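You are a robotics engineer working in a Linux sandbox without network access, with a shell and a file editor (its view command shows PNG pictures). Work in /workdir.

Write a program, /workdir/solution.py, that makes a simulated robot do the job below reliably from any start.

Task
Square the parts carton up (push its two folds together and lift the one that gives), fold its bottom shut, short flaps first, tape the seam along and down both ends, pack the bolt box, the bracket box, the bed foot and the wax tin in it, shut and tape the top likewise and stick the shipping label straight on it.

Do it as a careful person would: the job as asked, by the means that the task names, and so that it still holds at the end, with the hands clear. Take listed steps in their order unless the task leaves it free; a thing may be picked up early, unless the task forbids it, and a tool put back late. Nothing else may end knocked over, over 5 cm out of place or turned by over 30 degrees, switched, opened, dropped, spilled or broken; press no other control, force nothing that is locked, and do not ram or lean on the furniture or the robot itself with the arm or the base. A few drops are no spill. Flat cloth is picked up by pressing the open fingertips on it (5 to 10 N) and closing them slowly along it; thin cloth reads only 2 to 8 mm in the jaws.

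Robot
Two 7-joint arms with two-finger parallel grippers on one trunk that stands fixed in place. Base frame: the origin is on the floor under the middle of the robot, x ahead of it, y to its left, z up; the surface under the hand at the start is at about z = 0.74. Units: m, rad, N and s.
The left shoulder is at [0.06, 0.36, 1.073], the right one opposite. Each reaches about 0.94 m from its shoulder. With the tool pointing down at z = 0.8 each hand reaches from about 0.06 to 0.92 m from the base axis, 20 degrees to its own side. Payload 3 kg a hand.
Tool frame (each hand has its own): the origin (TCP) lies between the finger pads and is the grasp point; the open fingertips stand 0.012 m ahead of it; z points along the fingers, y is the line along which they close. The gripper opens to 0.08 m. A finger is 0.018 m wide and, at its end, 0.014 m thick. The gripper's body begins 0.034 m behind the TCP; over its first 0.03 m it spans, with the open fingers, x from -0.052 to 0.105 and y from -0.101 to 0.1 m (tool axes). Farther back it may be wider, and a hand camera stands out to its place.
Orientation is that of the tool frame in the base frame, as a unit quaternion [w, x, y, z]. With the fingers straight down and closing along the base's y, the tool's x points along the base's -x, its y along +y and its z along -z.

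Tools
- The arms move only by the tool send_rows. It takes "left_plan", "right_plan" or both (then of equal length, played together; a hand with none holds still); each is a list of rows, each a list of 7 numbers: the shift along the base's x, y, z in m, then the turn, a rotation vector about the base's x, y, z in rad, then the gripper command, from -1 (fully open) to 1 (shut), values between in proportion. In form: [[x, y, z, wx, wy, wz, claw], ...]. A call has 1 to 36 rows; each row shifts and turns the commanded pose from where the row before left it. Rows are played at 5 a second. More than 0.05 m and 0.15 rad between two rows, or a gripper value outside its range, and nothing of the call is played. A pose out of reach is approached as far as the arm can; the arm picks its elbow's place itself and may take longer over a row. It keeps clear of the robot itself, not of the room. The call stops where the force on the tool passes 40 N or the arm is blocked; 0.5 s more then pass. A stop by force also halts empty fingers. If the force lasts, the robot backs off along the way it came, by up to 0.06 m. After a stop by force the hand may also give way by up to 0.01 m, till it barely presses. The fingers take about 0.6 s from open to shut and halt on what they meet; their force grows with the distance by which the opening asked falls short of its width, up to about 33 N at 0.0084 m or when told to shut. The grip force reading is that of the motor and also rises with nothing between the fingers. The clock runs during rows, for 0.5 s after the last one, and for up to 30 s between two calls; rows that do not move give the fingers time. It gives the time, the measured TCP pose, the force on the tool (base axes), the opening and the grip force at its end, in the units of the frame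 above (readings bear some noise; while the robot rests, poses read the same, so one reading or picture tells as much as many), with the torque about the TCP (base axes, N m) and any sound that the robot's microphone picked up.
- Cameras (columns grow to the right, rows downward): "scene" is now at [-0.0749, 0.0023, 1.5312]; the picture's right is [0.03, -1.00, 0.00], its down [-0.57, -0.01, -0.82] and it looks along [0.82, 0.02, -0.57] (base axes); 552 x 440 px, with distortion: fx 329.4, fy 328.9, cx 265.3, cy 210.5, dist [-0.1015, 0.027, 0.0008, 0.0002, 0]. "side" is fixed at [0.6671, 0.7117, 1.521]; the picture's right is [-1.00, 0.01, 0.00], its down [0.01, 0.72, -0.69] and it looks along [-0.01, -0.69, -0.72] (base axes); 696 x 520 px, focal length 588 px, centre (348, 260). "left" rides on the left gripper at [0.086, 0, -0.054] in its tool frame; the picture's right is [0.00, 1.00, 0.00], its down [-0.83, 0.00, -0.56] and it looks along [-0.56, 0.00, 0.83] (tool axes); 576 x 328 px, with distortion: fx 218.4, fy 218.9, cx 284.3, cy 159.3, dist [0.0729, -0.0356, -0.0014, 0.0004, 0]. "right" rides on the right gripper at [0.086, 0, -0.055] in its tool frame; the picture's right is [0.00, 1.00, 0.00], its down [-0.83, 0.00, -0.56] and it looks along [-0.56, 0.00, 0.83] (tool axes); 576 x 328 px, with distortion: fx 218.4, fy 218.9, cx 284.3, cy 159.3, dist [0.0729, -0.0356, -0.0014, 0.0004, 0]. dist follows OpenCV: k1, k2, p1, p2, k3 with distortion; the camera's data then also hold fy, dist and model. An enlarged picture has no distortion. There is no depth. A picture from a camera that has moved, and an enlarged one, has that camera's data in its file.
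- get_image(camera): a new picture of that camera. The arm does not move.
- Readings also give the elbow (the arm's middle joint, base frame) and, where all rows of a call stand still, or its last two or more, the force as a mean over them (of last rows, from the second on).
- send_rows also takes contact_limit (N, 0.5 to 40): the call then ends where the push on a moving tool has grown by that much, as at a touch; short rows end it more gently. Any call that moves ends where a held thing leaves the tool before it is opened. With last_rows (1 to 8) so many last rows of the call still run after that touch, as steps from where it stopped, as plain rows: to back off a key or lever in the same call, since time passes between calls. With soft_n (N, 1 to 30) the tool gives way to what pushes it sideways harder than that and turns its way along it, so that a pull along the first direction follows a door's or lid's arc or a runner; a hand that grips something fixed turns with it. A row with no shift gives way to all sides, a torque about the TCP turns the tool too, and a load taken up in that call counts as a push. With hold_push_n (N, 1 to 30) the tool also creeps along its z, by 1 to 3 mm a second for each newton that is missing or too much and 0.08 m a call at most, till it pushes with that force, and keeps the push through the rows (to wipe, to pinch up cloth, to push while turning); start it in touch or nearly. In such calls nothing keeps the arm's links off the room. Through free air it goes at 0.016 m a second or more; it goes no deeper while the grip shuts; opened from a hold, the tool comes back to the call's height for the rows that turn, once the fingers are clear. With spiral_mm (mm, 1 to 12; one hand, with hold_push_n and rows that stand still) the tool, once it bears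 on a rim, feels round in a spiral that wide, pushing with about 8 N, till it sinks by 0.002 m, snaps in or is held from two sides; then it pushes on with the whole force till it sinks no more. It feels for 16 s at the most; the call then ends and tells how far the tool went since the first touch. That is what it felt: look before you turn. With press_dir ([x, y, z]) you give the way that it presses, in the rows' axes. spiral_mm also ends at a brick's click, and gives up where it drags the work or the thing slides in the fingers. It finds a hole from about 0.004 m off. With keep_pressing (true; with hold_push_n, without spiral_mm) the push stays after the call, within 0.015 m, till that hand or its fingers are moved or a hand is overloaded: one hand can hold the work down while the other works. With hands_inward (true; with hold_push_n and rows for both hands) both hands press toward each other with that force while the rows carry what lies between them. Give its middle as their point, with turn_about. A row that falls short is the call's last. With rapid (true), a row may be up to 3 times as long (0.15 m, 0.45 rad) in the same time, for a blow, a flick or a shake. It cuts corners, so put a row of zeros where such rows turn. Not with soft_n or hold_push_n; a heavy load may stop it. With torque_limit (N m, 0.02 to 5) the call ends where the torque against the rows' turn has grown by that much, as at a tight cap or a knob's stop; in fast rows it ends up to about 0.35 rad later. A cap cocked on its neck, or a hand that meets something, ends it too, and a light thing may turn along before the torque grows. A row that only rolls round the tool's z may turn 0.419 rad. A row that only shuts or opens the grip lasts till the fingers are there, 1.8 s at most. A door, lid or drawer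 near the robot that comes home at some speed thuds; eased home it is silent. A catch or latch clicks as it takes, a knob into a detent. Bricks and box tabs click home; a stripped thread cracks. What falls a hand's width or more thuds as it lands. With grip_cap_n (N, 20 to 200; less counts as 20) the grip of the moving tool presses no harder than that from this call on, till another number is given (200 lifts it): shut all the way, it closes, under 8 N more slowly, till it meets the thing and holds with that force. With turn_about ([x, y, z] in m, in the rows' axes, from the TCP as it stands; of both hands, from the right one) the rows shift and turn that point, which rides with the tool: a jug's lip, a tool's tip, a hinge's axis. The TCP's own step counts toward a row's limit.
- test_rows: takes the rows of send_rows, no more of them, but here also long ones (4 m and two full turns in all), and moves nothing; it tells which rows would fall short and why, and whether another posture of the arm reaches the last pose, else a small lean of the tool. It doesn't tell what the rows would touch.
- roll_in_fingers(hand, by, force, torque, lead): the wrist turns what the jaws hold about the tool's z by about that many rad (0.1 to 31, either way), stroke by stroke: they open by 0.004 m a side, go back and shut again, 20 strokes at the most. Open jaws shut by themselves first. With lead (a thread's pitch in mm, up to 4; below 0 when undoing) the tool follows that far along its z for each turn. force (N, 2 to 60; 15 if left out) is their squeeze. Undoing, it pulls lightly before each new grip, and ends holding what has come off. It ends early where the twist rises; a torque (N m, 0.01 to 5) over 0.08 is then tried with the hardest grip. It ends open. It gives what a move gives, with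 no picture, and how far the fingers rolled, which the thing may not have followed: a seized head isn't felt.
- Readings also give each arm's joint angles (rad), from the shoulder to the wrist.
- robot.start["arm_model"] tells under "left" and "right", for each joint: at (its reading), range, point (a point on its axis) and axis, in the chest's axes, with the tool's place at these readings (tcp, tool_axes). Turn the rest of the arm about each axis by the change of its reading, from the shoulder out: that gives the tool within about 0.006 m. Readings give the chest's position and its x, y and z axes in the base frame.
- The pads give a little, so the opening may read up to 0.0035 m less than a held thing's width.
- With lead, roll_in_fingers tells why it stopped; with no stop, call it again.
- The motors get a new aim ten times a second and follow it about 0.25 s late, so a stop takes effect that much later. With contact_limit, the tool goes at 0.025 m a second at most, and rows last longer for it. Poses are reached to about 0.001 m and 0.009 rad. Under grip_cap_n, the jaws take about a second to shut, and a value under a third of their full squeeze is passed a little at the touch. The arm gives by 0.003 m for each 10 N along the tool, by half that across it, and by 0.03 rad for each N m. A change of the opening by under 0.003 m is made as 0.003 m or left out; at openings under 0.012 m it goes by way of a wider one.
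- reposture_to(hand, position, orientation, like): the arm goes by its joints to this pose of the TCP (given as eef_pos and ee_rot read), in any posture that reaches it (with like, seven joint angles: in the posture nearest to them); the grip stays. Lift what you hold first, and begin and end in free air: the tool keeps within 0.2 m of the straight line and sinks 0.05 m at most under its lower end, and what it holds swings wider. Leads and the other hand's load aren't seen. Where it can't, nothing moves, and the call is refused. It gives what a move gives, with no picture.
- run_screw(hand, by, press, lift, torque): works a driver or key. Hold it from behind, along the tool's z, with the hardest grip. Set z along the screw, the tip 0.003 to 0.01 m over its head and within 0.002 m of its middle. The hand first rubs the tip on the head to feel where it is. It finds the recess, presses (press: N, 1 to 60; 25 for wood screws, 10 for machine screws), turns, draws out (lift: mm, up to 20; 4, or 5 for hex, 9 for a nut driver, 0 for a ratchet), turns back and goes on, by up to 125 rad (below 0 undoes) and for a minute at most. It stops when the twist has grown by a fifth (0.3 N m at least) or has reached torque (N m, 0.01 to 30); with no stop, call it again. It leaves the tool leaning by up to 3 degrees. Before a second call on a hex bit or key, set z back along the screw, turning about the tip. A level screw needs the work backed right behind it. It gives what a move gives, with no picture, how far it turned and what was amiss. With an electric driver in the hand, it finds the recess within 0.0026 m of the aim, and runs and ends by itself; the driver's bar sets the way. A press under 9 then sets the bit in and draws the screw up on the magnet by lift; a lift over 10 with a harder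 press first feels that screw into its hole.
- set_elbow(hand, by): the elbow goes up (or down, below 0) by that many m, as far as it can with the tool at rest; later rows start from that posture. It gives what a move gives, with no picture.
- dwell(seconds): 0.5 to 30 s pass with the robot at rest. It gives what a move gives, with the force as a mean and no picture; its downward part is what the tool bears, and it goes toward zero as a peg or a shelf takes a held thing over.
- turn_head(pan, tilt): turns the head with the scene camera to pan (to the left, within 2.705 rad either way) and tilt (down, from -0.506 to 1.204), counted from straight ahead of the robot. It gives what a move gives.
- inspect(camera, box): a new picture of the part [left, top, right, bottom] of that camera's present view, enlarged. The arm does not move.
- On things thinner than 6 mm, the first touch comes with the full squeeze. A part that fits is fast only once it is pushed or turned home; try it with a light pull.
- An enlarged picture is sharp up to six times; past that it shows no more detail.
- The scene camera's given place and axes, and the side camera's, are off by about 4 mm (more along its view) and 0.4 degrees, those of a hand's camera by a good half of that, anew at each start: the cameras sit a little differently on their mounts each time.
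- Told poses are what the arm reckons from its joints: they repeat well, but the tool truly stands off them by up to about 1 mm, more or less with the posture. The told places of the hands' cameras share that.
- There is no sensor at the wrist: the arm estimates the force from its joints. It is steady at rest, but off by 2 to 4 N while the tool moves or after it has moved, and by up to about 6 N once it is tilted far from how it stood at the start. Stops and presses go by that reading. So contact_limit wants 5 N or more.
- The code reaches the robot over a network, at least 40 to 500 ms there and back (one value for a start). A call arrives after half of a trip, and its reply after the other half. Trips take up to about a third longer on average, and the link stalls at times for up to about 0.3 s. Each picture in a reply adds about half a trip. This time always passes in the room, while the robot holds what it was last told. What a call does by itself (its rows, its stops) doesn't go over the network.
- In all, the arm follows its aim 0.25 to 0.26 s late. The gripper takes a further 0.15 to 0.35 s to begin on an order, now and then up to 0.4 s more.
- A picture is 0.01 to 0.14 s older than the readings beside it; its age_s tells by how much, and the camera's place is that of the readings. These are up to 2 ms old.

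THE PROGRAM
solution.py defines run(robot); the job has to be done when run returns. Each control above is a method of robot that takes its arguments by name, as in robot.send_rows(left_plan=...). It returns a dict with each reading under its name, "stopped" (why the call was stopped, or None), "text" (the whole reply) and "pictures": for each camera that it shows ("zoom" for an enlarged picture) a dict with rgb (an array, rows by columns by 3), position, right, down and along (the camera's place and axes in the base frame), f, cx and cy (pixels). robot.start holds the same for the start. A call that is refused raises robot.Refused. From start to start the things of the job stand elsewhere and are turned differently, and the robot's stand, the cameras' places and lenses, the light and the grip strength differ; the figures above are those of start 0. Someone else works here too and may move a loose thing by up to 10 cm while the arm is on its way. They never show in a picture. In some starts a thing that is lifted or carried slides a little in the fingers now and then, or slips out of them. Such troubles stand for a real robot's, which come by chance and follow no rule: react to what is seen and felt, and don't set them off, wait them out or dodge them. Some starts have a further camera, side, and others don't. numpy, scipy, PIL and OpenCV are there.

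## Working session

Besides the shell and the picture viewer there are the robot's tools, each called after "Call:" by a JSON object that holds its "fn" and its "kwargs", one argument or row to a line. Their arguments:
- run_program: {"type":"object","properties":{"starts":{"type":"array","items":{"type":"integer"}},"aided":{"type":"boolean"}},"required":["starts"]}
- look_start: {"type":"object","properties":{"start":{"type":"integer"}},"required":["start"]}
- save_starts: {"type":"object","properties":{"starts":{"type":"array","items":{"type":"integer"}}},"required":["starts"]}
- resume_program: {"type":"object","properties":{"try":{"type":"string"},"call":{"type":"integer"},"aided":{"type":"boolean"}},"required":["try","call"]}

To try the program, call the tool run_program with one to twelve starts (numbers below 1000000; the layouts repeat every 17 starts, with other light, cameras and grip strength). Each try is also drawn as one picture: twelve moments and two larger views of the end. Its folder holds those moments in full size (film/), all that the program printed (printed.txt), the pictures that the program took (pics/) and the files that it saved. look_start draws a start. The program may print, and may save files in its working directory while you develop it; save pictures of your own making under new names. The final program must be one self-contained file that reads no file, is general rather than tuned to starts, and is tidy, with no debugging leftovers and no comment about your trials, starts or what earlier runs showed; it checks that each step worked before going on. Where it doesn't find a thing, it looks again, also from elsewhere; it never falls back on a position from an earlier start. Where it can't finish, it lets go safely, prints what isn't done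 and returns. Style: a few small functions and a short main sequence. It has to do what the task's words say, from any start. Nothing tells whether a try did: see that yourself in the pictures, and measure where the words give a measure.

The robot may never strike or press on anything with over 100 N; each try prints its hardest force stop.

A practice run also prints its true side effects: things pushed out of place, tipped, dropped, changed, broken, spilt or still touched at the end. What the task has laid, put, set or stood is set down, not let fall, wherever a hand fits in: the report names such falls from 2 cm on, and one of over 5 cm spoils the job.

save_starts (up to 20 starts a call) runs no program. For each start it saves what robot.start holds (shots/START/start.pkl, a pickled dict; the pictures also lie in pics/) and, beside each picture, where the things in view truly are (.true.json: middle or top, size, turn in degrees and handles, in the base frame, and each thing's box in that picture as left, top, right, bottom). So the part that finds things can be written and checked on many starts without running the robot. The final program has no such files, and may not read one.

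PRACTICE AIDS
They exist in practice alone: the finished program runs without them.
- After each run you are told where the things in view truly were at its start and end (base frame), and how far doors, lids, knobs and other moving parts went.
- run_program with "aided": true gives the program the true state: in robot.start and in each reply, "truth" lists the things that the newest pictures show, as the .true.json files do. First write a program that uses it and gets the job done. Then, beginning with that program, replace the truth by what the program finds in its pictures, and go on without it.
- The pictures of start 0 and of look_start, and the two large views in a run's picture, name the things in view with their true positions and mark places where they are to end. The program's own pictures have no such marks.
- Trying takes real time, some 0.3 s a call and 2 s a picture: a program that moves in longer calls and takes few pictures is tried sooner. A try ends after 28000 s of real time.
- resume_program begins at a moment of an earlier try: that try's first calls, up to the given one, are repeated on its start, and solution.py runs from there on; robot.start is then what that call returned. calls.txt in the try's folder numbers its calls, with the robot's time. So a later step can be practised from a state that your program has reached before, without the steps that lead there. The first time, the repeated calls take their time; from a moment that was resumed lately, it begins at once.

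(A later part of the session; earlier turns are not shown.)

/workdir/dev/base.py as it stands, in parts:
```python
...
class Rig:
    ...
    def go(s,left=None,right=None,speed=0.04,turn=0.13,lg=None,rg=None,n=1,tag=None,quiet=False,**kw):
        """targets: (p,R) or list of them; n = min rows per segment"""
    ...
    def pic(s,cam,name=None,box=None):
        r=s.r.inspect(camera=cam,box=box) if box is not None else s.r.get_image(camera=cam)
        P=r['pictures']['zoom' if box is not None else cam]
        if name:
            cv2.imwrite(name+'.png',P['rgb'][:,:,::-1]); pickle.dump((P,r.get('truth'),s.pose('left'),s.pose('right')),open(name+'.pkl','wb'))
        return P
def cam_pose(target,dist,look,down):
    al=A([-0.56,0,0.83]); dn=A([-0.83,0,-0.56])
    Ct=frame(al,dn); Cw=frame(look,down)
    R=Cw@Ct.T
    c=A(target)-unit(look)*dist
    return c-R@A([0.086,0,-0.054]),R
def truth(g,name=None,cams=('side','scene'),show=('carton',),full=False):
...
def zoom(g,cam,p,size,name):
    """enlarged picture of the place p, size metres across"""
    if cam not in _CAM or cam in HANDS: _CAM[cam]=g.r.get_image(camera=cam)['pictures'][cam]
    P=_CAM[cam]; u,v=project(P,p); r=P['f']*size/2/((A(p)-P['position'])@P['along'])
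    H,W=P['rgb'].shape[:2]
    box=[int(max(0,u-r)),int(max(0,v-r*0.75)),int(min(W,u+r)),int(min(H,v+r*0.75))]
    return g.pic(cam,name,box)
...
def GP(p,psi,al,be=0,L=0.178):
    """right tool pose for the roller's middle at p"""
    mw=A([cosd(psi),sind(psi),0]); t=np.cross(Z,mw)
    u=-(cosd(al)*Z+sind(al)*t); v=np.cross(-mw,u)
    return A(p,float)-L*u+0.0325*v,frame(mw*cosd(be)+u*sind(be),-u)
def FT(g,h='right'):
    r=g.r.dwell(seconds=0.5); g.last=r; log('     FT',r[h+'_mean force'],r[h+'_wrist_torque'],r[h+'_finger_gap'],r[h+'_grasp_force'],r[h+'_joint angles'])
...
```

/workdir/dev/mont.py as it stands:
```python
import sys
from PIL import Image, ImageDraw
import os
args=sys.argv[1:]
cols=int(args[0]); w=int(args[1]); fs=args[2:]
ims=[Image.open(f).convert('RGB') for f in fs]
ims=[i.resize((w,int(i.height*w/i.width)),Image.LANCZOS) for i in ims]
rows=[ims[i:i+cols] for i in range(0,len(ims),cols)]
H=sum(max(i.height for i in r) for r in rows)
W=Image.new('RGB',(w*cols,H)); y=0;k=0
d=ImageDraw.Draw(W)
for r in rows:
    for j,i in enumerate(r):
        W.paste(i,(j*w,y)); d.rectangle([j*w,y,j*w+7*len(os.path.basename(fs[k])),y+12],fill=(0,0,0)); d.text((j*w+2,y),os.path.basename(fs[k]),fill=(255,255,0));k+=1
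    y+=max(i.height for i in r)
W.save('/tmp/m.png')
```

View /tmp/m.png

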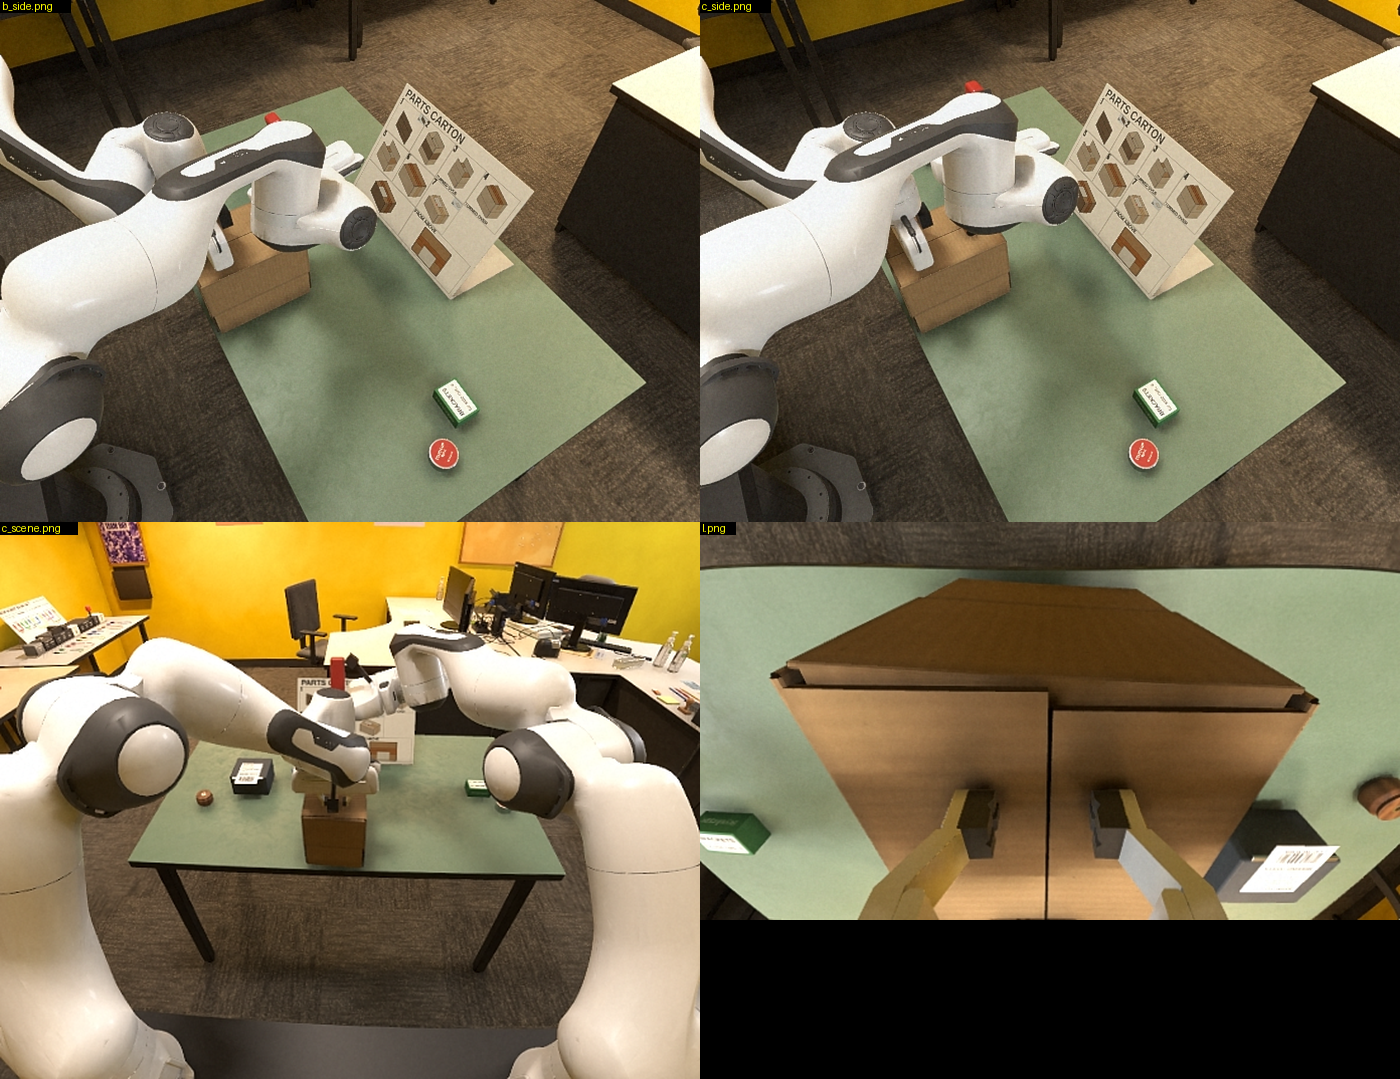

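```bash
cd /workdir; tail -1 runs/019_start14/calls.txt; cat > dev/e11.py <<'E'
def run(robot):
    g=Rig(robot); B=19
    g.cmd['right']=GP([0.72,0.04,0.925],90,-5,B)
    g.go(left=[(g.cmd['left'][0]+[0,0.0,0.05],None),([0.62,0.2,1.0],None),cam_pose([0.75,0.04,0.91],0.24,[-0.15,-1,-0.45],[0,0,-1])],lg=-1); FT(g)
    g.pic('left','a'); zoom(g,'left',[0.75,0.04,0.91],0.2,'b'); truth(g,'c',show=('carton','gun','tape'))
    g.go(right=GP([0.66,0.04,0.925],90,-5,B),speed=0.006); FT(g)
    zoom(g,'left',[0.73,0.04,0.91],0.25,'d');  truth(g,None,show=('carton','gun','tape'))
E
cat dev/base.py dev/e11.py > solution.py
```

```text
142 227.1 s get_image
```

Call:
{"fn": "resume_program", "kwargs": {
  "try": "019_start14",
  "call": 139,
  "aided": true
}}

```text
start 14: the program ran to its end; ended at 242 s after 13 calls; force stops 0; side effects: pk gun is still touched; picture: runs/020_start14/film.png
truly, at the start (base frame, m): parts carton middle [0.715, 0.095, 0.742], turned -90.0 degrees; bolt box middle [0.91, 0.174, 0.756], turned -165.0 degrees; parts carton inside top [0.67, 0.095, 0.818], turned -90.0 degrees; bracket box middle [0.879, -0.418, 0.757], turned 89.0 degrees; bed foot middle [0.792, 0.47, 0.758], turned 39.0 degrees; wax tin middle [0.799, -0.483, 0.752], turned 31.0 degrees; shipping label middle [0.856, 0.33, 0.815], turned -90.0 degrees; parts carton right bottom flap middle [0.63, -0.09, 0.744], turned to -0.0 degrees (shut 90.0, open 0.0); parts carton back bottom flap middle [0.626, -0.055, 0.751], turned to 0.0 degrees (shut 90.0, open 0.0); parts carton right wall middle [0.715, -0.09, 0.744], turned to 2.0 degrees (shut 90.0, open 0.0); parts carton back wall middle [0.715, -0.055, 0.751], turned to 178.0 degrees (shut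 90.0, open 0.0); parts carton left bottom flap middle [0.63, 0.13, 0.748], turned to 0.0 degrees (shut 90.0, open 0.0); red tape gun middle [0.764, -0.271, 0.769], turned 10.0 degrees; parts carton front bottom flap middle [0.626, 0.095, 0.742], turned to 0.0 degrees (shut 90.0, open 0.0); parts carton left wall middle [0.715, 0.13, 0.748], turned to 2.0 degrees (shut 90.0, open 0.0); parts carton back top flap middle [0.804, -0.055, 0.751], turned to 0.0 degrees (shut 90.0, open 0.0)
truly, at the end (base frame, m): parts carton middle [0.659, -0.036, 0.866], turned 0.0 degrees; bolt box middle [0.91, 0.174, 0.756], turned -165.0 degrees; parts carton inside top [0.66, 0.041, 0.911], turned 0.0 degrees; bracket box middle [0.879, -0.418, 0.757], turned 89.0 degrees; bed foot middle [0.792, 0.47, 0.758], turned 39.0 degrees; wax tin middle [0.799, -0.483, 0.752], turned 31.0 degrees; red tape gun middle [0.723, 0.038, 1.067], turned -168.0 degrees; parts carton back wall middle [0.667, 0.118, 0.866], turned to 92.6 degrees (shut 90.0, open 0.0); parts carton right bottom flap middle [0.737, 0.042, 0.91], turned to 95.4 degrees (shut 90.0, open 0.0); parts carton back bottom flap middle [0.666, 0.079, 0.917], turned to 90.5 degrees (shut 90.0, open 0.0); parts carton right wall middle [0.775, 0.04, 0.866], turned to 87.4 degrees (shut 90.0, open 0.0); parts carton back top flap middle [0.667, 0.117, 0.778], turned to 1.3 degrees (shut 90.0, open 0.0); parts carton front bottom flap middle [0.66, 0.002, 0.917], turned to 90.3 degrees (shut 90.0, open 0.0); parts carton right top flap middle [0.775, 0.04, 0.782], turned to -0.0 degrees (shut 90.0, open 0.0); parts carton left bottom flap middle [0.589, 0.04, 0.912], turned to 91.3 degrees (shut 90.0, open 0.0); label feeder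 middle [0.886, 0.33, 0.777], turned -90.0 degrees
truly, parts that move: parts carton right bottom flap turns from 90 (shut) to 0 (open) degrees: -0 at the start, -0 to 95.5 on the way, 95.4 at the end; parts carton back bottom flap turns from 90 (shut) to 0 (open) degrees: 0 at the start, 0 to 90.5 on the way, 90.5 at the end; parts carton right wall turns from 90 (shut) to 0 (open) degrees: 2 at the start, 2 to 87.4 on the way, 87.4 at the end; parts carton back wall turns from 90 (shut) to 0 (open) degrees: 178 at the start, 92.6 to 178 on the way, 92.6 at the end; parts carton left bottom flap turns from 90 (shut) to 0 (open) degrees: 0 at the start, 0 to 91.3 on the way, 91.3 at the end; parts carton front bottom flap turns from 90 (shut) to 0 (open) degrees: 0 at the start, 0 to 90.3 on the way, 90.3 at the end; parts carton left wall turns from 90 (shut) to 0 (open) degrees: 2 at the start, 2 to 87.4 on the way, 87.4 at the end; parts carton back top flap turns from 90 (shut) to 0 (open) degrees: 0 at the start, 0 to 1.3 on the way, 1.3 at the end
```

```bash
cd /workdir; dev/lg 170; d=$(ls -d runs/* | tail -1); python3 dev/mont.py 2 700 $d/a.png $d/b.png $d/c_scene.png $d/d.png
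```

```text
05:21:46
[t=231.4] l:[0.7722 0.1902 0.9274] F=[0.5 -4.6 -2.1] g=0.08 ERR 0.005 
 FT [0.4, -1.52, 6.71] [-0.03, 0.34, -0.18] 0.0221 21.0 [0.293, 0.744, 0.044, 1.185, 1.321, 1.182, 1.401]
 T c :[0.659, -0.036, 0.866] y0.0 t90 bB=90 bT=1 bW=93 fB=90 lB=91 rB=95 rT=-0 rW=87 red tape gun:[0.782, 0.038, 1.067] y-168.0 t89
[t=238.3] r:[0.7089 0.0397 1.1053] F=[1.7 -1.3 6.8] g=0.0221 ERR 0.006 
 FT [1.41, -1.47, 6.93] [-0.05, 0.22, -0.06] 0.0221 20.8 [0.297, 0.532, 0.075, 1.513, 1.377, 1.119, 1.283]
 T :[0.659, -0.036, 0.866] y0.0 t90 bB=90 bT=1 bW=93 fB=90 lB=91 rB=95 rT=-0 rW=87 red tape gun:[0.723, 0.038, 1.067] y-168.0 t89
```

View /tmp/m.png

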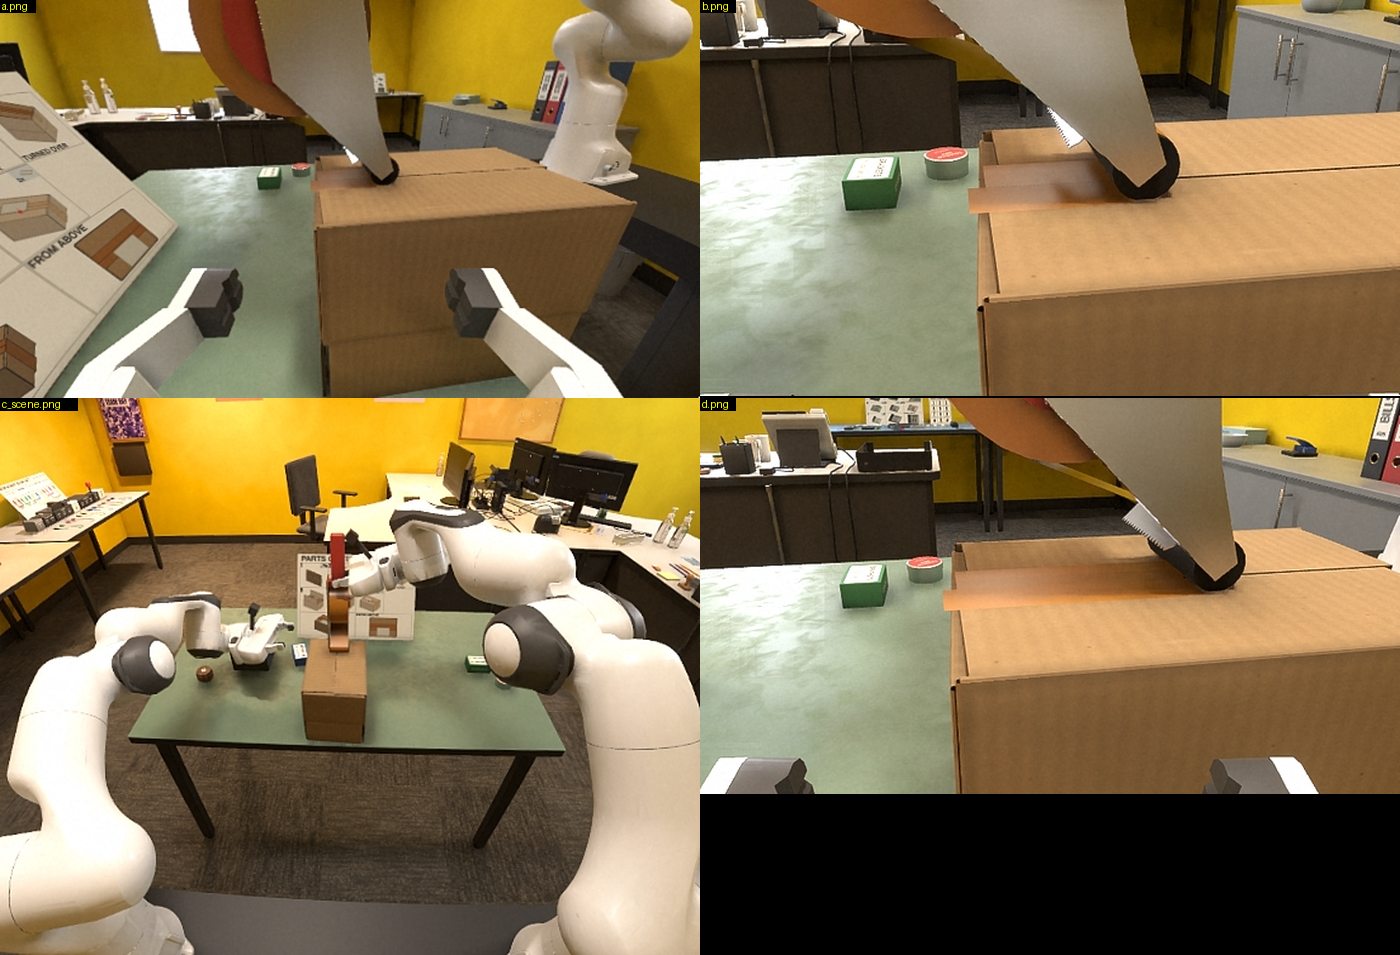

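```bash
cd /workdir; ls; ls dev runs; cat dev/base.py; cat dev/lg; cat dev/mont.py
```

```text
dev
pics
runs
shots
solution.py
start0
dev:
base.py
e1.py
e10.py
e11.py
e2.py
e3.py
e4.py
e5.py
e6.py
e7.py
e8.py
e9.py
kin.py
layouts.py
lg
mont.py
rect.py

runs:
002_start0
003_start5
004_start0
005_start14
006_start14
007_start14
008_start14
009_start14
010_start14
011_start14
012_start14
013_start14
014_start14
015_start14
016_start14
017_start14
018_start14
019_start14
020_start14
import numpy as np, cv2, pickle, json, time
from scipy.spatial.transform import Rotation as Rot
np.set_printoptions(precision=4, suppress=True, linewidth=200)
A = np.array
_LOG=open('log.txt','w')
def log(*a): print(*a,file=_LOG,flush=True)
def unit(v): v=A(v,float); return v/np.linalg.norm(v)
def q2R(q): return Rot.from_quat([q[1],q[2],q[3],q[0]]).as_matrix()
def R2q(R): q=Rot.from_matrix(R).as_quat(); return [float(q[3]),float(q[0]),float(q[1]),float(q[2])]
def rv(v): return Rot.from_rotvec(v).as_matrix()
def rx(d): return rv([np.radians(d),0,0])
def ry(d): return rv([0,np.radians(d),0])
def rz(d): return rv([0,0,np.radians(d)])
DOWN=np.diag([-1.,1,-1])
def frame(z,x):
    z=unit(z); x=A(x,float); x=unit(x-z*(x@z)); return np.column_stack([x,np.cross(z,x),z])
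def tip(p,R): return (A(p,float)-0.012*R[:,2],R)
HANDS=('left','right')
class Rig:
    def __init__(s,robot):
        s.r=robot; s.last=robot.start; s.n=0
        if 'left_eef_pos' not in s.last: s.last=robot.dwell(seconds=0.5)
        s.cmd={h:s.pose(h) for h in HANDS}
        s.grip={h:(-1. if s.last[h+'_finger_gap']>0.075 else 1.) for h in HANDS}
    def pose(s,h): return A(s.last[h+'_eef_pos']),q2R(s.last[h+'_ee_rot'])
    def F(s,h): return A(s.last[h+'_wrist_force'])
    def go(s,left=None,right=None,speed=0.04,turn=0.13,lg=None,rg=None,n=1,tag=None,quiet=False,**kw):
        """targets: (p,R) or list of them; n = min rows per segment"""
        T={'left':left,'right':right}; G={'left':lg,'right':rg}
        hs=[h for h in T if T[h] is not None or G[h] is not None]
        for h in hs:
            if G[h] is not None: s.grip[h]=G[h]
            if T[h] is None: T[h]=s.cmd[h]
            if not isinstance(T[h],list): T[h]=[T[h]]
        K=max(len(T[h]) for h in hs)
        rows={h:[] for h in hs}; cur=dict(s.cmd)
        for k in range(K):
            st={}; N=n
            for h in hs:
                p,R=T[h][min(k,len(T[h])-1)]; p0,R0=cur[h]
                p=p0 if p is None else A(p,float); R=R0 if R is None else R
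                d=p-p0; w=Rot.from_matrix(R@R0.T).as_rotvec(); st[h]=np.r_[d,w]; cur[h]=(p,R)
                N=max(N,int(np.ceil(max(np.linalg.norm(d)/speed,np.linalg.norm(w)/turn)-1e-6)))
            for h in hs: rows[h]+=[[*map(float,st[h]/N),float(s.grip[h])]]*N
        N=len(rows[hs[0]])
        for k in range(0,N,36):
            s.last=s.r.send_rows(**{h+'_plan':rows[h][k:k+36] for h in hs},**kw); s.n+=1
            if s.last['stopped']: break
        for h in hs:
            p,R=s.pose(h)
            bad=np.linalg.norm(p-cur[h][0])>0.015 or Rot.from_matrix(R@cur[h][1].T).magnitude()>0.1
            s.cmd[h]=(p,R) if s.last['stopped'] or bad or 'hold_push_n' in kw or 'soft_n' in kw else cur[h]
        if not quiet or s.last['stopped']: s.log(tag,hs,cur)
        return s.last
    def log(s,tag,hs,T=None):
        o=f"[t={s.last['t']:.1f}] {tag or ''} "
        for h in hs:
            p,R=s.pose(h)
            o+=f"{h[0]}:{p.round(4)} F={s.F(h).round(1)} g={s.last[h+'_finger_gap']} "
            if T:
                e=np.linalg.norm(p-T[h][0])
                if e>0.003: o+=f"ERR {e:.3f} "
                e=Rot.from_matrix(R@T[h][1].T).magnitude()
                if e>0.03: o+=f"RERR {e:.3f} "
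        snd=[l for l in s.last['text'].split('\n') if 'sound' in l or 'short' in l or 'reach' in l]
        log(o,(s.last['stopped'] or '')[:110],*snd)
    def repost(s,h,pose,like=None):
        kw={'like':[float(v) for v in like]} if like is not None else {}
        s.last=s.r.reposture_to(hand=h,position=[float(v) for v in pose[0]],orientation=R2q(pose[1]),**kw)
        s.cmd[h]=s.pose(h); s.log('repost',[h])
    def pic(s,cam,name=None,box=None):
        r=s.r.inspect(camera=cam,box=box) if box is not None else s.r.get_image(camera=cam)
        P=r['pictures']['zoom' if box is not None else cam]
        if name:
            cv2.imwrite(name+'.png',P['rgb'][:,:,::-1]); pickle.dump((P,r.get('truth'),s.pose('left'),s.pose('right')),open(name+'.pkl','wb'))
        return P
def cam_pose(target,dist,look,down):
    al=A([-0.56,0,0.83]); dn=A([-0.83,0,-0.56])
    Ct=frame(al,dn); Cw=frame(look,down)
    R=Cw@Ct.T
    c=A(target)-unit(look)*dist
    return c-R@A([0.086,0,-0.054]),R
def truth(g,name=None,cams=('side','scene'),show=('carton',),full=False):
    T={}
    for c in cams:
        r=g.r.get_image(camera=c)
        t=r.get('truth') or []
        if isinstance(t,dict): t=t.get('things',[])
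        for x in t: T[x['name']]=x
        if name: cv2.imwrite(f'{name}_{c}.png',r['pictures'][c]['rgb'][:,:,::-1])
    o=[]
    for k in sorted(T):
        x=T[k]
        if not any(w in k for w in show): continue
        kk=k.replace('parts carton','').replace(' flap','').replace(' bottom','B').replace(' top','T').replace(' wall','W').replace('left','l').replace('right','r').replace('front','f').replace('back','b').strip()
        if full: log('    ',x)
        elif 'now' in x: o.append(f"{kk}={x['now']:.0f}")
        elif 'centre' in x: o.append(f"{kk}:{x['centre']} y{x['yaw']} t{x['tilt']}")
    log('   T',name or '',' '.join(o))
    return T
def at(p,R,local): return (A(p,float)-R@A(local,float),R)
def project(P,pts):
    d=np.asarray(pts,float)-P['position']
    z=d@P['along']; x=d@P['right']/z; y=d@P['down']/z
    if P.get('dist') is not None:
        k1,k2,p1,p2,k3=P['dist']; r2=x*x+y*y; s=1+k1*r2+k2*r2*r2+k3*r2**3
        x,y=x*s+2*p1*x*y+p2*(r2+2*x*x), y*s+p1*(r2+2*y*y)+2*p2*x*y
    return np.stack([P['cx']+P['f']*x,P['cy']+P.get('fy',P['f'])*y],-1)
_CAM={}
def zoom(g,cam,p,size,name):
    """enlarged picture of the place p, size metres across"""
    if cam not in _CAM or cam in HANDS: _CAM[cam]=g.r.get_image(camera=cam)['pictures'][cam]
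    P=_CAM[cam]; u,v=project(P,p); r=P['f']*size/2/((A(p)-P['position'])@P['along'])
    H,W=P['rgb'].shape[:2]
    box=[int(max(0,u-r)),int(max(0,v-r*0.75)),int(min(W,u+r)),int(min(H,v+r*0.75))]
    return g.pic(cam,name,box)
def sind(a): return np.sin(np.radians(a))
def cosd(a): return np.cos(np.radians(a))
Z=A([0,0,1.])
def GP(p,psi,al,be=0,L=0.178):
    """right tool pose for the roller's middle at p"""
    mw=A([cosd(psi),sind(psi),0]); t=np.cross(Z,mw)
    u=-(cosd(al)*Z+sind(al)*t); v=np.cross(-mw,u)
    return A(p,float)-L*u+0.0325*v,frame(mw*cosd(be)+u*sind(be),-u)
def FT(g,h='right'):
    r=g.r.dwell(seconds=0.5); g.last=r; log('     FT',r[h+'_mean force'],r[h+'_wrist_torque'],r[h+'_finger_gap'],r[h+'_grasp_force'],r[h+'_joint angles'])
def carton_pose(T):
    """centre and long-axis azimuth from the truth"""
    f=T['parts carton']; c=A(f['centre']); i=A(T['parts carton inside']['top']); 
    n=i-c; n[2]=0; n=unit(n); return c+0.0768*n,f['yaw']
#!/bin/bash
date +%T; cat $(ls -d /workdir/runs/*/|tail -1)log.txt | sed 's/  */ /g; s/\[ /[/g; s/ \]/]/g' | cut -c1-${1:-200}
import sys
from PIL import Image, ImageDraw
import os
args=sys.argv[1:]
cols=int(args[0]); w=int(args[1]); fs=args[2:]
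ims=[Image.open(f).convert('RGB') for f in fs]
ims=[i.resize((w,int(i.height*w/i.width)),Image.LANCZOS) for i in ims]
rows=[ims[i:i+cols] for i in range(0,len(ims),cols)]
H=sum(max(i.height for i in r) for r in rows)
W=Image.new('RGB',(w*cols,H)); y=0;k=0
d=ImageDraw.Draw(W)
for r in rows:
    for j,i in enumerate(r):
        W.paste(i,(j*w,y)); d.rectangle([j*w,y,j*w+7*len(os.path.basename(fs[k])),y+12],fill=(0,0,0)); d.text((j*w+2,y),os.path.basename(fs[k]),fill=(255,255,0));k+=1
    y+=max(i.height for i in r)
W.save('/tmp/m.png')
```

```bash
cd /workdir; n=$(wc -l < dev/base.py); for r in 019 020; do echo "=== $r"; tail -n +$((n+1)) runs/$r/solution.py; tail -5 runs/$r/calls.txt; done
```

```text
=== 019
=== 020tail: cannot open 'runs/019/solution.py' for reading: No such file or directory
tail: cannot open 'runs/019/calls.txt' for reading: No such file or directory
tail: cannot open 'runs/020/solution.py' for reading: No such file or directory
tail: cannot open 'runs/020/calls.txt' for reading: No such file or directory
```

```bash
cd /workdir; n=$(wc -l < dev/base.py); for r in 017 018 019 020; do echo "=== $r"; tail -n +$((n-1)) runs/${r}_start14/solution.py; tail -3 runs/${r}_start14/calls.txt | cut -c1-200; done; ls runs/020_start14; cat runs/020_start14/log.txt | cut -c1-220
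```

```text
=== 017
    c0=A([0.662,0.04,0.8675]); c=A([0.655,0.04,0.8675]); p0,R0=g.pose('left')
    def L(f,dz): return c0+(c-c0)*f+rz(-90*f)@(p0-c0)+[0,0,dz],rz(-90*f)@DOWN
    g.go(left=[L(0,0.012)]+[L(f,0.012) for f in (0.25,0.5,0.75,1)]+[L(1,0)],quiet=True)
    g.go(lg=-1,n=4,quiet=True)
    g.go(left=(g.cmd['left'][0]+[0,0,0.06],None),quiet=True)
    def F(s,a,r,up=0):
        n=r*sind(a)-0.002*cosd(a)+0.007*np.clip((a-90)/10,-1,1); h=r*cosd(a)+0.002*sind(a)
        return at([c[0],c[1]+s*(0.1118-n),0.9145+h+up],rz(-15*s)@DOWN,[0,-s*0.047,0.012])
    def both(*P,**k): return g.go(left=[F(1,*p) for p in P],right=[F(-1,*p) for p in P],**k)
    both((-25,0.06,0.08),rg=-1,quiet=True)
    truth(g,None)
    both((-25,0.06),speed=0.02); FT(g,'left'); FT(g)
    for P in ([(0,0.06),(15,0.06),(30,0.06)],[(45,0.058),(60,0.055)],[(75,0.05),(90,0.045)],[(90,0.045,0.08)],[(45,0.058),(60,0.055),(90,0.045),(115,0.045)],[(128,0.045),(140,0.045)],[(140,0.045,0.03),(140,0.045,0.14)]):
        both(*P,speed=0.01,tag=str(P[-1])); truth(g,None,cams=('side',))
    truth(g,'a')
    robot.dwell(seconds=20); truth(g)
82 150.7 s dwell
83 151.0 s get_image
84 151.5 s get_image
=== 018
    f=T['parts carton']; c=A(f['centre']); i=A(T['parts carton inside']['top']); 
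    n=i-c; n[2]=0; n=unit(n); return c+0.0768*n,f['yaw']
def run(robot):
    g=Rig(robot)
    c=A([0.6545,0.0375,0.8675]); C=rz(-4)
    def F(s,n,h): return at(c+C@[0,s*(0.1118-n),0.047+h],C@rz(-15*s)@DOWN,[0,-s*0.04,0.012])
    def both(*P,**k): return g.go(left=[F(1,*p) for p in P],right=[F(-1,*p) for p in P],**k)
    both((0.035,0.03),speed=0.02,quiet=True)
    for P in ([(0.035,0),(0.03,-0.036)],[(0.02,-0.038)],[(0.011,-0.038)],[(0.03,-0.036),(0.035,0.03),(0.035,0.11)]):
        both(*P,speed=0.008,tag=str(P[-1])); T=truth(g,None,cams=('side',))
    c,yaw=carton_pose(T); log(c,yaw); C=rz(yaw+90); c[2]=0.8675
    e=A([0.662,0.04,0.8675])
    def L(f,dz): 
        K=rz((yaw+90)*(1-f)+90*f); return c+(e-c)*f+K@[0.0768,0,0.112+dz],K@rz(-90)@DOWN
    g.go(left=([0.65,0.2,1.06],rz(-45)@DOWN),right=([0.6,-0.3,1.05],DOWN),quiet=True)
    g.go(left=[L(0,0.06),L(0,0)],speed=0.03,lg=-0.3,quiet=True)
    g.go(lg=1,n=4)
    g.go(left=[L(0,0.012)]+[L(f,0.012) for f in (0.25,0.5,0.75,1)]+[L(1,0)],quiet=True)
    g.go(lg=-1,n=4,quiet=True)
    g.go(left=(g.cmd['left'][0]+[0,0,0.06],None),quiet=True)
    T=truth(g,'a')
    def G(s,a,r,up=0):
        n=r*sind(a)-0.002*cosd(a); h=r*cosd(a)+0.002*sind(a)
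        R=rx(-22*s)@frame([0,0,-1],[0,s,0])
        return at(e+[0,s*(0.0768-n),0.0505+h+up],R,[-0.006*cosd(a),0,0.011])
    def both(*P,**k): return g.go(left=[G(1,*p) for p in P],right=[G(-1,*p) for p in P],**k)
    both((-30,0.07,0.06),quiet=True); both((-20,0.065),speed=0.02)
    for P in ([(0,0.065),(10,0.065)],[(20,0.063)],[(35,0.06)],[(50,0.055),(65,0.05)],[(78,0.045),(88,0.042)],[(88,0.042,0.03),(60,0.04,0.06)]):
        r=both(*P,speed=0.008,tag=str(P[-1])); T=truth(g,'b%d'%P[-1][0],cams=('side',))
        if r['stopped'] or abs(g.F('left')).max()>25: break
    truth(g,'c')
112 179.4 s get_image
113 180.1 s get_image
114 180.6 s get_image
=== 019
    f=T['parts carton']; c=A(f['centre']); i=A(T['parts carton inside']['top']); 
    n=i-c; n[2]=0; n=unit(n); return c+0.0768*n,f['yaw']
def run(robot):
    g=Rig(robot); B=19
    G=A([0.764,-0.271,0.769])+rz(10)@[-0.036,-0.018,0]; Rg=rz(10)@ry(-16)@DOWN
    g.go(left=[(g.cmd['left'][0]+[0,0.05,0.03],None),([0.60,0.1,1.03],DOWN)],right=[(g.cmd['right'][0]+[0,-0.1,0.03],None),(G+[-0.03,0,0.25],Rg)],quiet=True)
    g.go(right=(G-0.06*Rg[:,2],Rg),left=([0.60,0.04,1.0],DOWN),lg=-0.55,quiet=True)
    g.go(right=(G,Rg),left=tip([0.60,0.04,0.93],DOWN),speed=0.012)
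    g.go(rg=1,lg=0.1,n=5)
    g.go(right=(G+[0,0,0.06],None),left=tip([0.60,0.04,0.914],DOWN),speed=0.012)
    truth(g,None,show=('carton','gun'))
    g.go(right=[(G+[-0.03,0,0.25],None),GP([0.76,-0.12,0.97],90,8,B),GP([0.805,0.04,0.95],90,8,B)]); FT(g)
    truth(g,'a',show=('gun',),full=True)
    g.go(right=GP([0.805,0.04,0.868],90,8,B),speed=0.02); FT(g)
    for x in (0.789,0.784,0.779):
        g.go(right=GP([x,0.04,0.868],90,8,B),speed=0.005); FT(g)
    truth(g,'b',show=('carton','gun','tape'))
    g.go(right=GP([0.780,0.04,0.915],90,8,B),speed=0.006); FT(g)
    g.go(right=[GP([0.784,0.04,0.924],90,5,B),GP([0.777,0.04,0.927],90,0,B),GP([0.75,0.04,0.925],90,-5,B)],speed=0.006); FT(g)
    g.go(right=GP([0.72,0.04,0.925],90,-5,B),speed=0.006); FT(g)
    truth(g,'c',show=('carton','gun','tape')); g.pic('left','l')
140 225.9 s get_image
141 226.5 s get_image
142 227.1 s get_image
=== 020
    f=T['parts carton']; c=A(f['centre']); i=A(T['parts carton inside']['top']); 
    n=i-c; n[2]=0; n=unit(n); return c+0.0768*n,f['yaw']
def run(robot):
    g=Rig(robot); B=19
    g.cmd['right']=GP([0.72,0.04,0.925],90,-5,B)
    g.go(left=[(g.cmd['left'][0]+[0,0.0,0.05],None),([0.62,0.2,1.0],None),cam_pose([0.75,0.04,0.91],0.24,[-0.15,-1,-0.45],[0,0,-1])],lg=-1); FT(g)
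    g.pic('left','a'); zoom(g,'left',[0.75,0.04,0.91],0.2,'b'); truth(g,'c',show=('carton','gun','tape'))
    g.go(right=GP([0.66,0.04,0.925],90,-5,B),speed=0.006); FT(g)
    zoom(g,'left',[0.73,0.04,0.91],0.25,'d');  truth(g,None,show=('carton','gun','tape'))
150 240.6 s inspect
151 241.2 s get_image
152 241.7 s get_image
a.pkl
a.png
b.pkl
b.png
c_scene.png
c_side.png
calls.txt
d.pkl
d.png
film
film.png
log.txt
pics
printed.txt
solution.py
[t=231.4]  l:[0.7722 0.1902 0.9274] F=[ 0.5 -4.6 -2.1] g=0.08 ERR 0.005  
     FT [0.4, -1.52, 6.71] [-0.03, 0.34, -0.18] 0.0221 21.0 [0.293, 0.744, 0.044, 1.185, 1.321, 1.182, 1.401]
   T c :[0.659, -0.036, 0.866] y0.0 t90 bB=90 bT=1 bW=93 fB=90 lB=91 rB=95 rT=-0 rW=87 red tape gun:[0.782, 0.038, 1.067] y-168.0 t89
[t=238.3]  r:[0.7089 0.0397 1.1053] F=[ 1.7 -1.3  6.8] g=0.0221 ERR 0.006  
     FT [1.41, -1.47, 6.93] [-0.05, 0.22, -0.06] 0.0221 20.8 [0.297, 0.532, 0.075, 1.513, 1.377, 1.119, 1.283]
   T  :[0.659, -0.036, 0.866] y0.0 t90 bB=90 bT=1 bW=93 fB=90 lB=91 rB=95 rT=-0 rW=87 red tape gun:[0.723, 0.038, 1.067] y-168.0 t89
```

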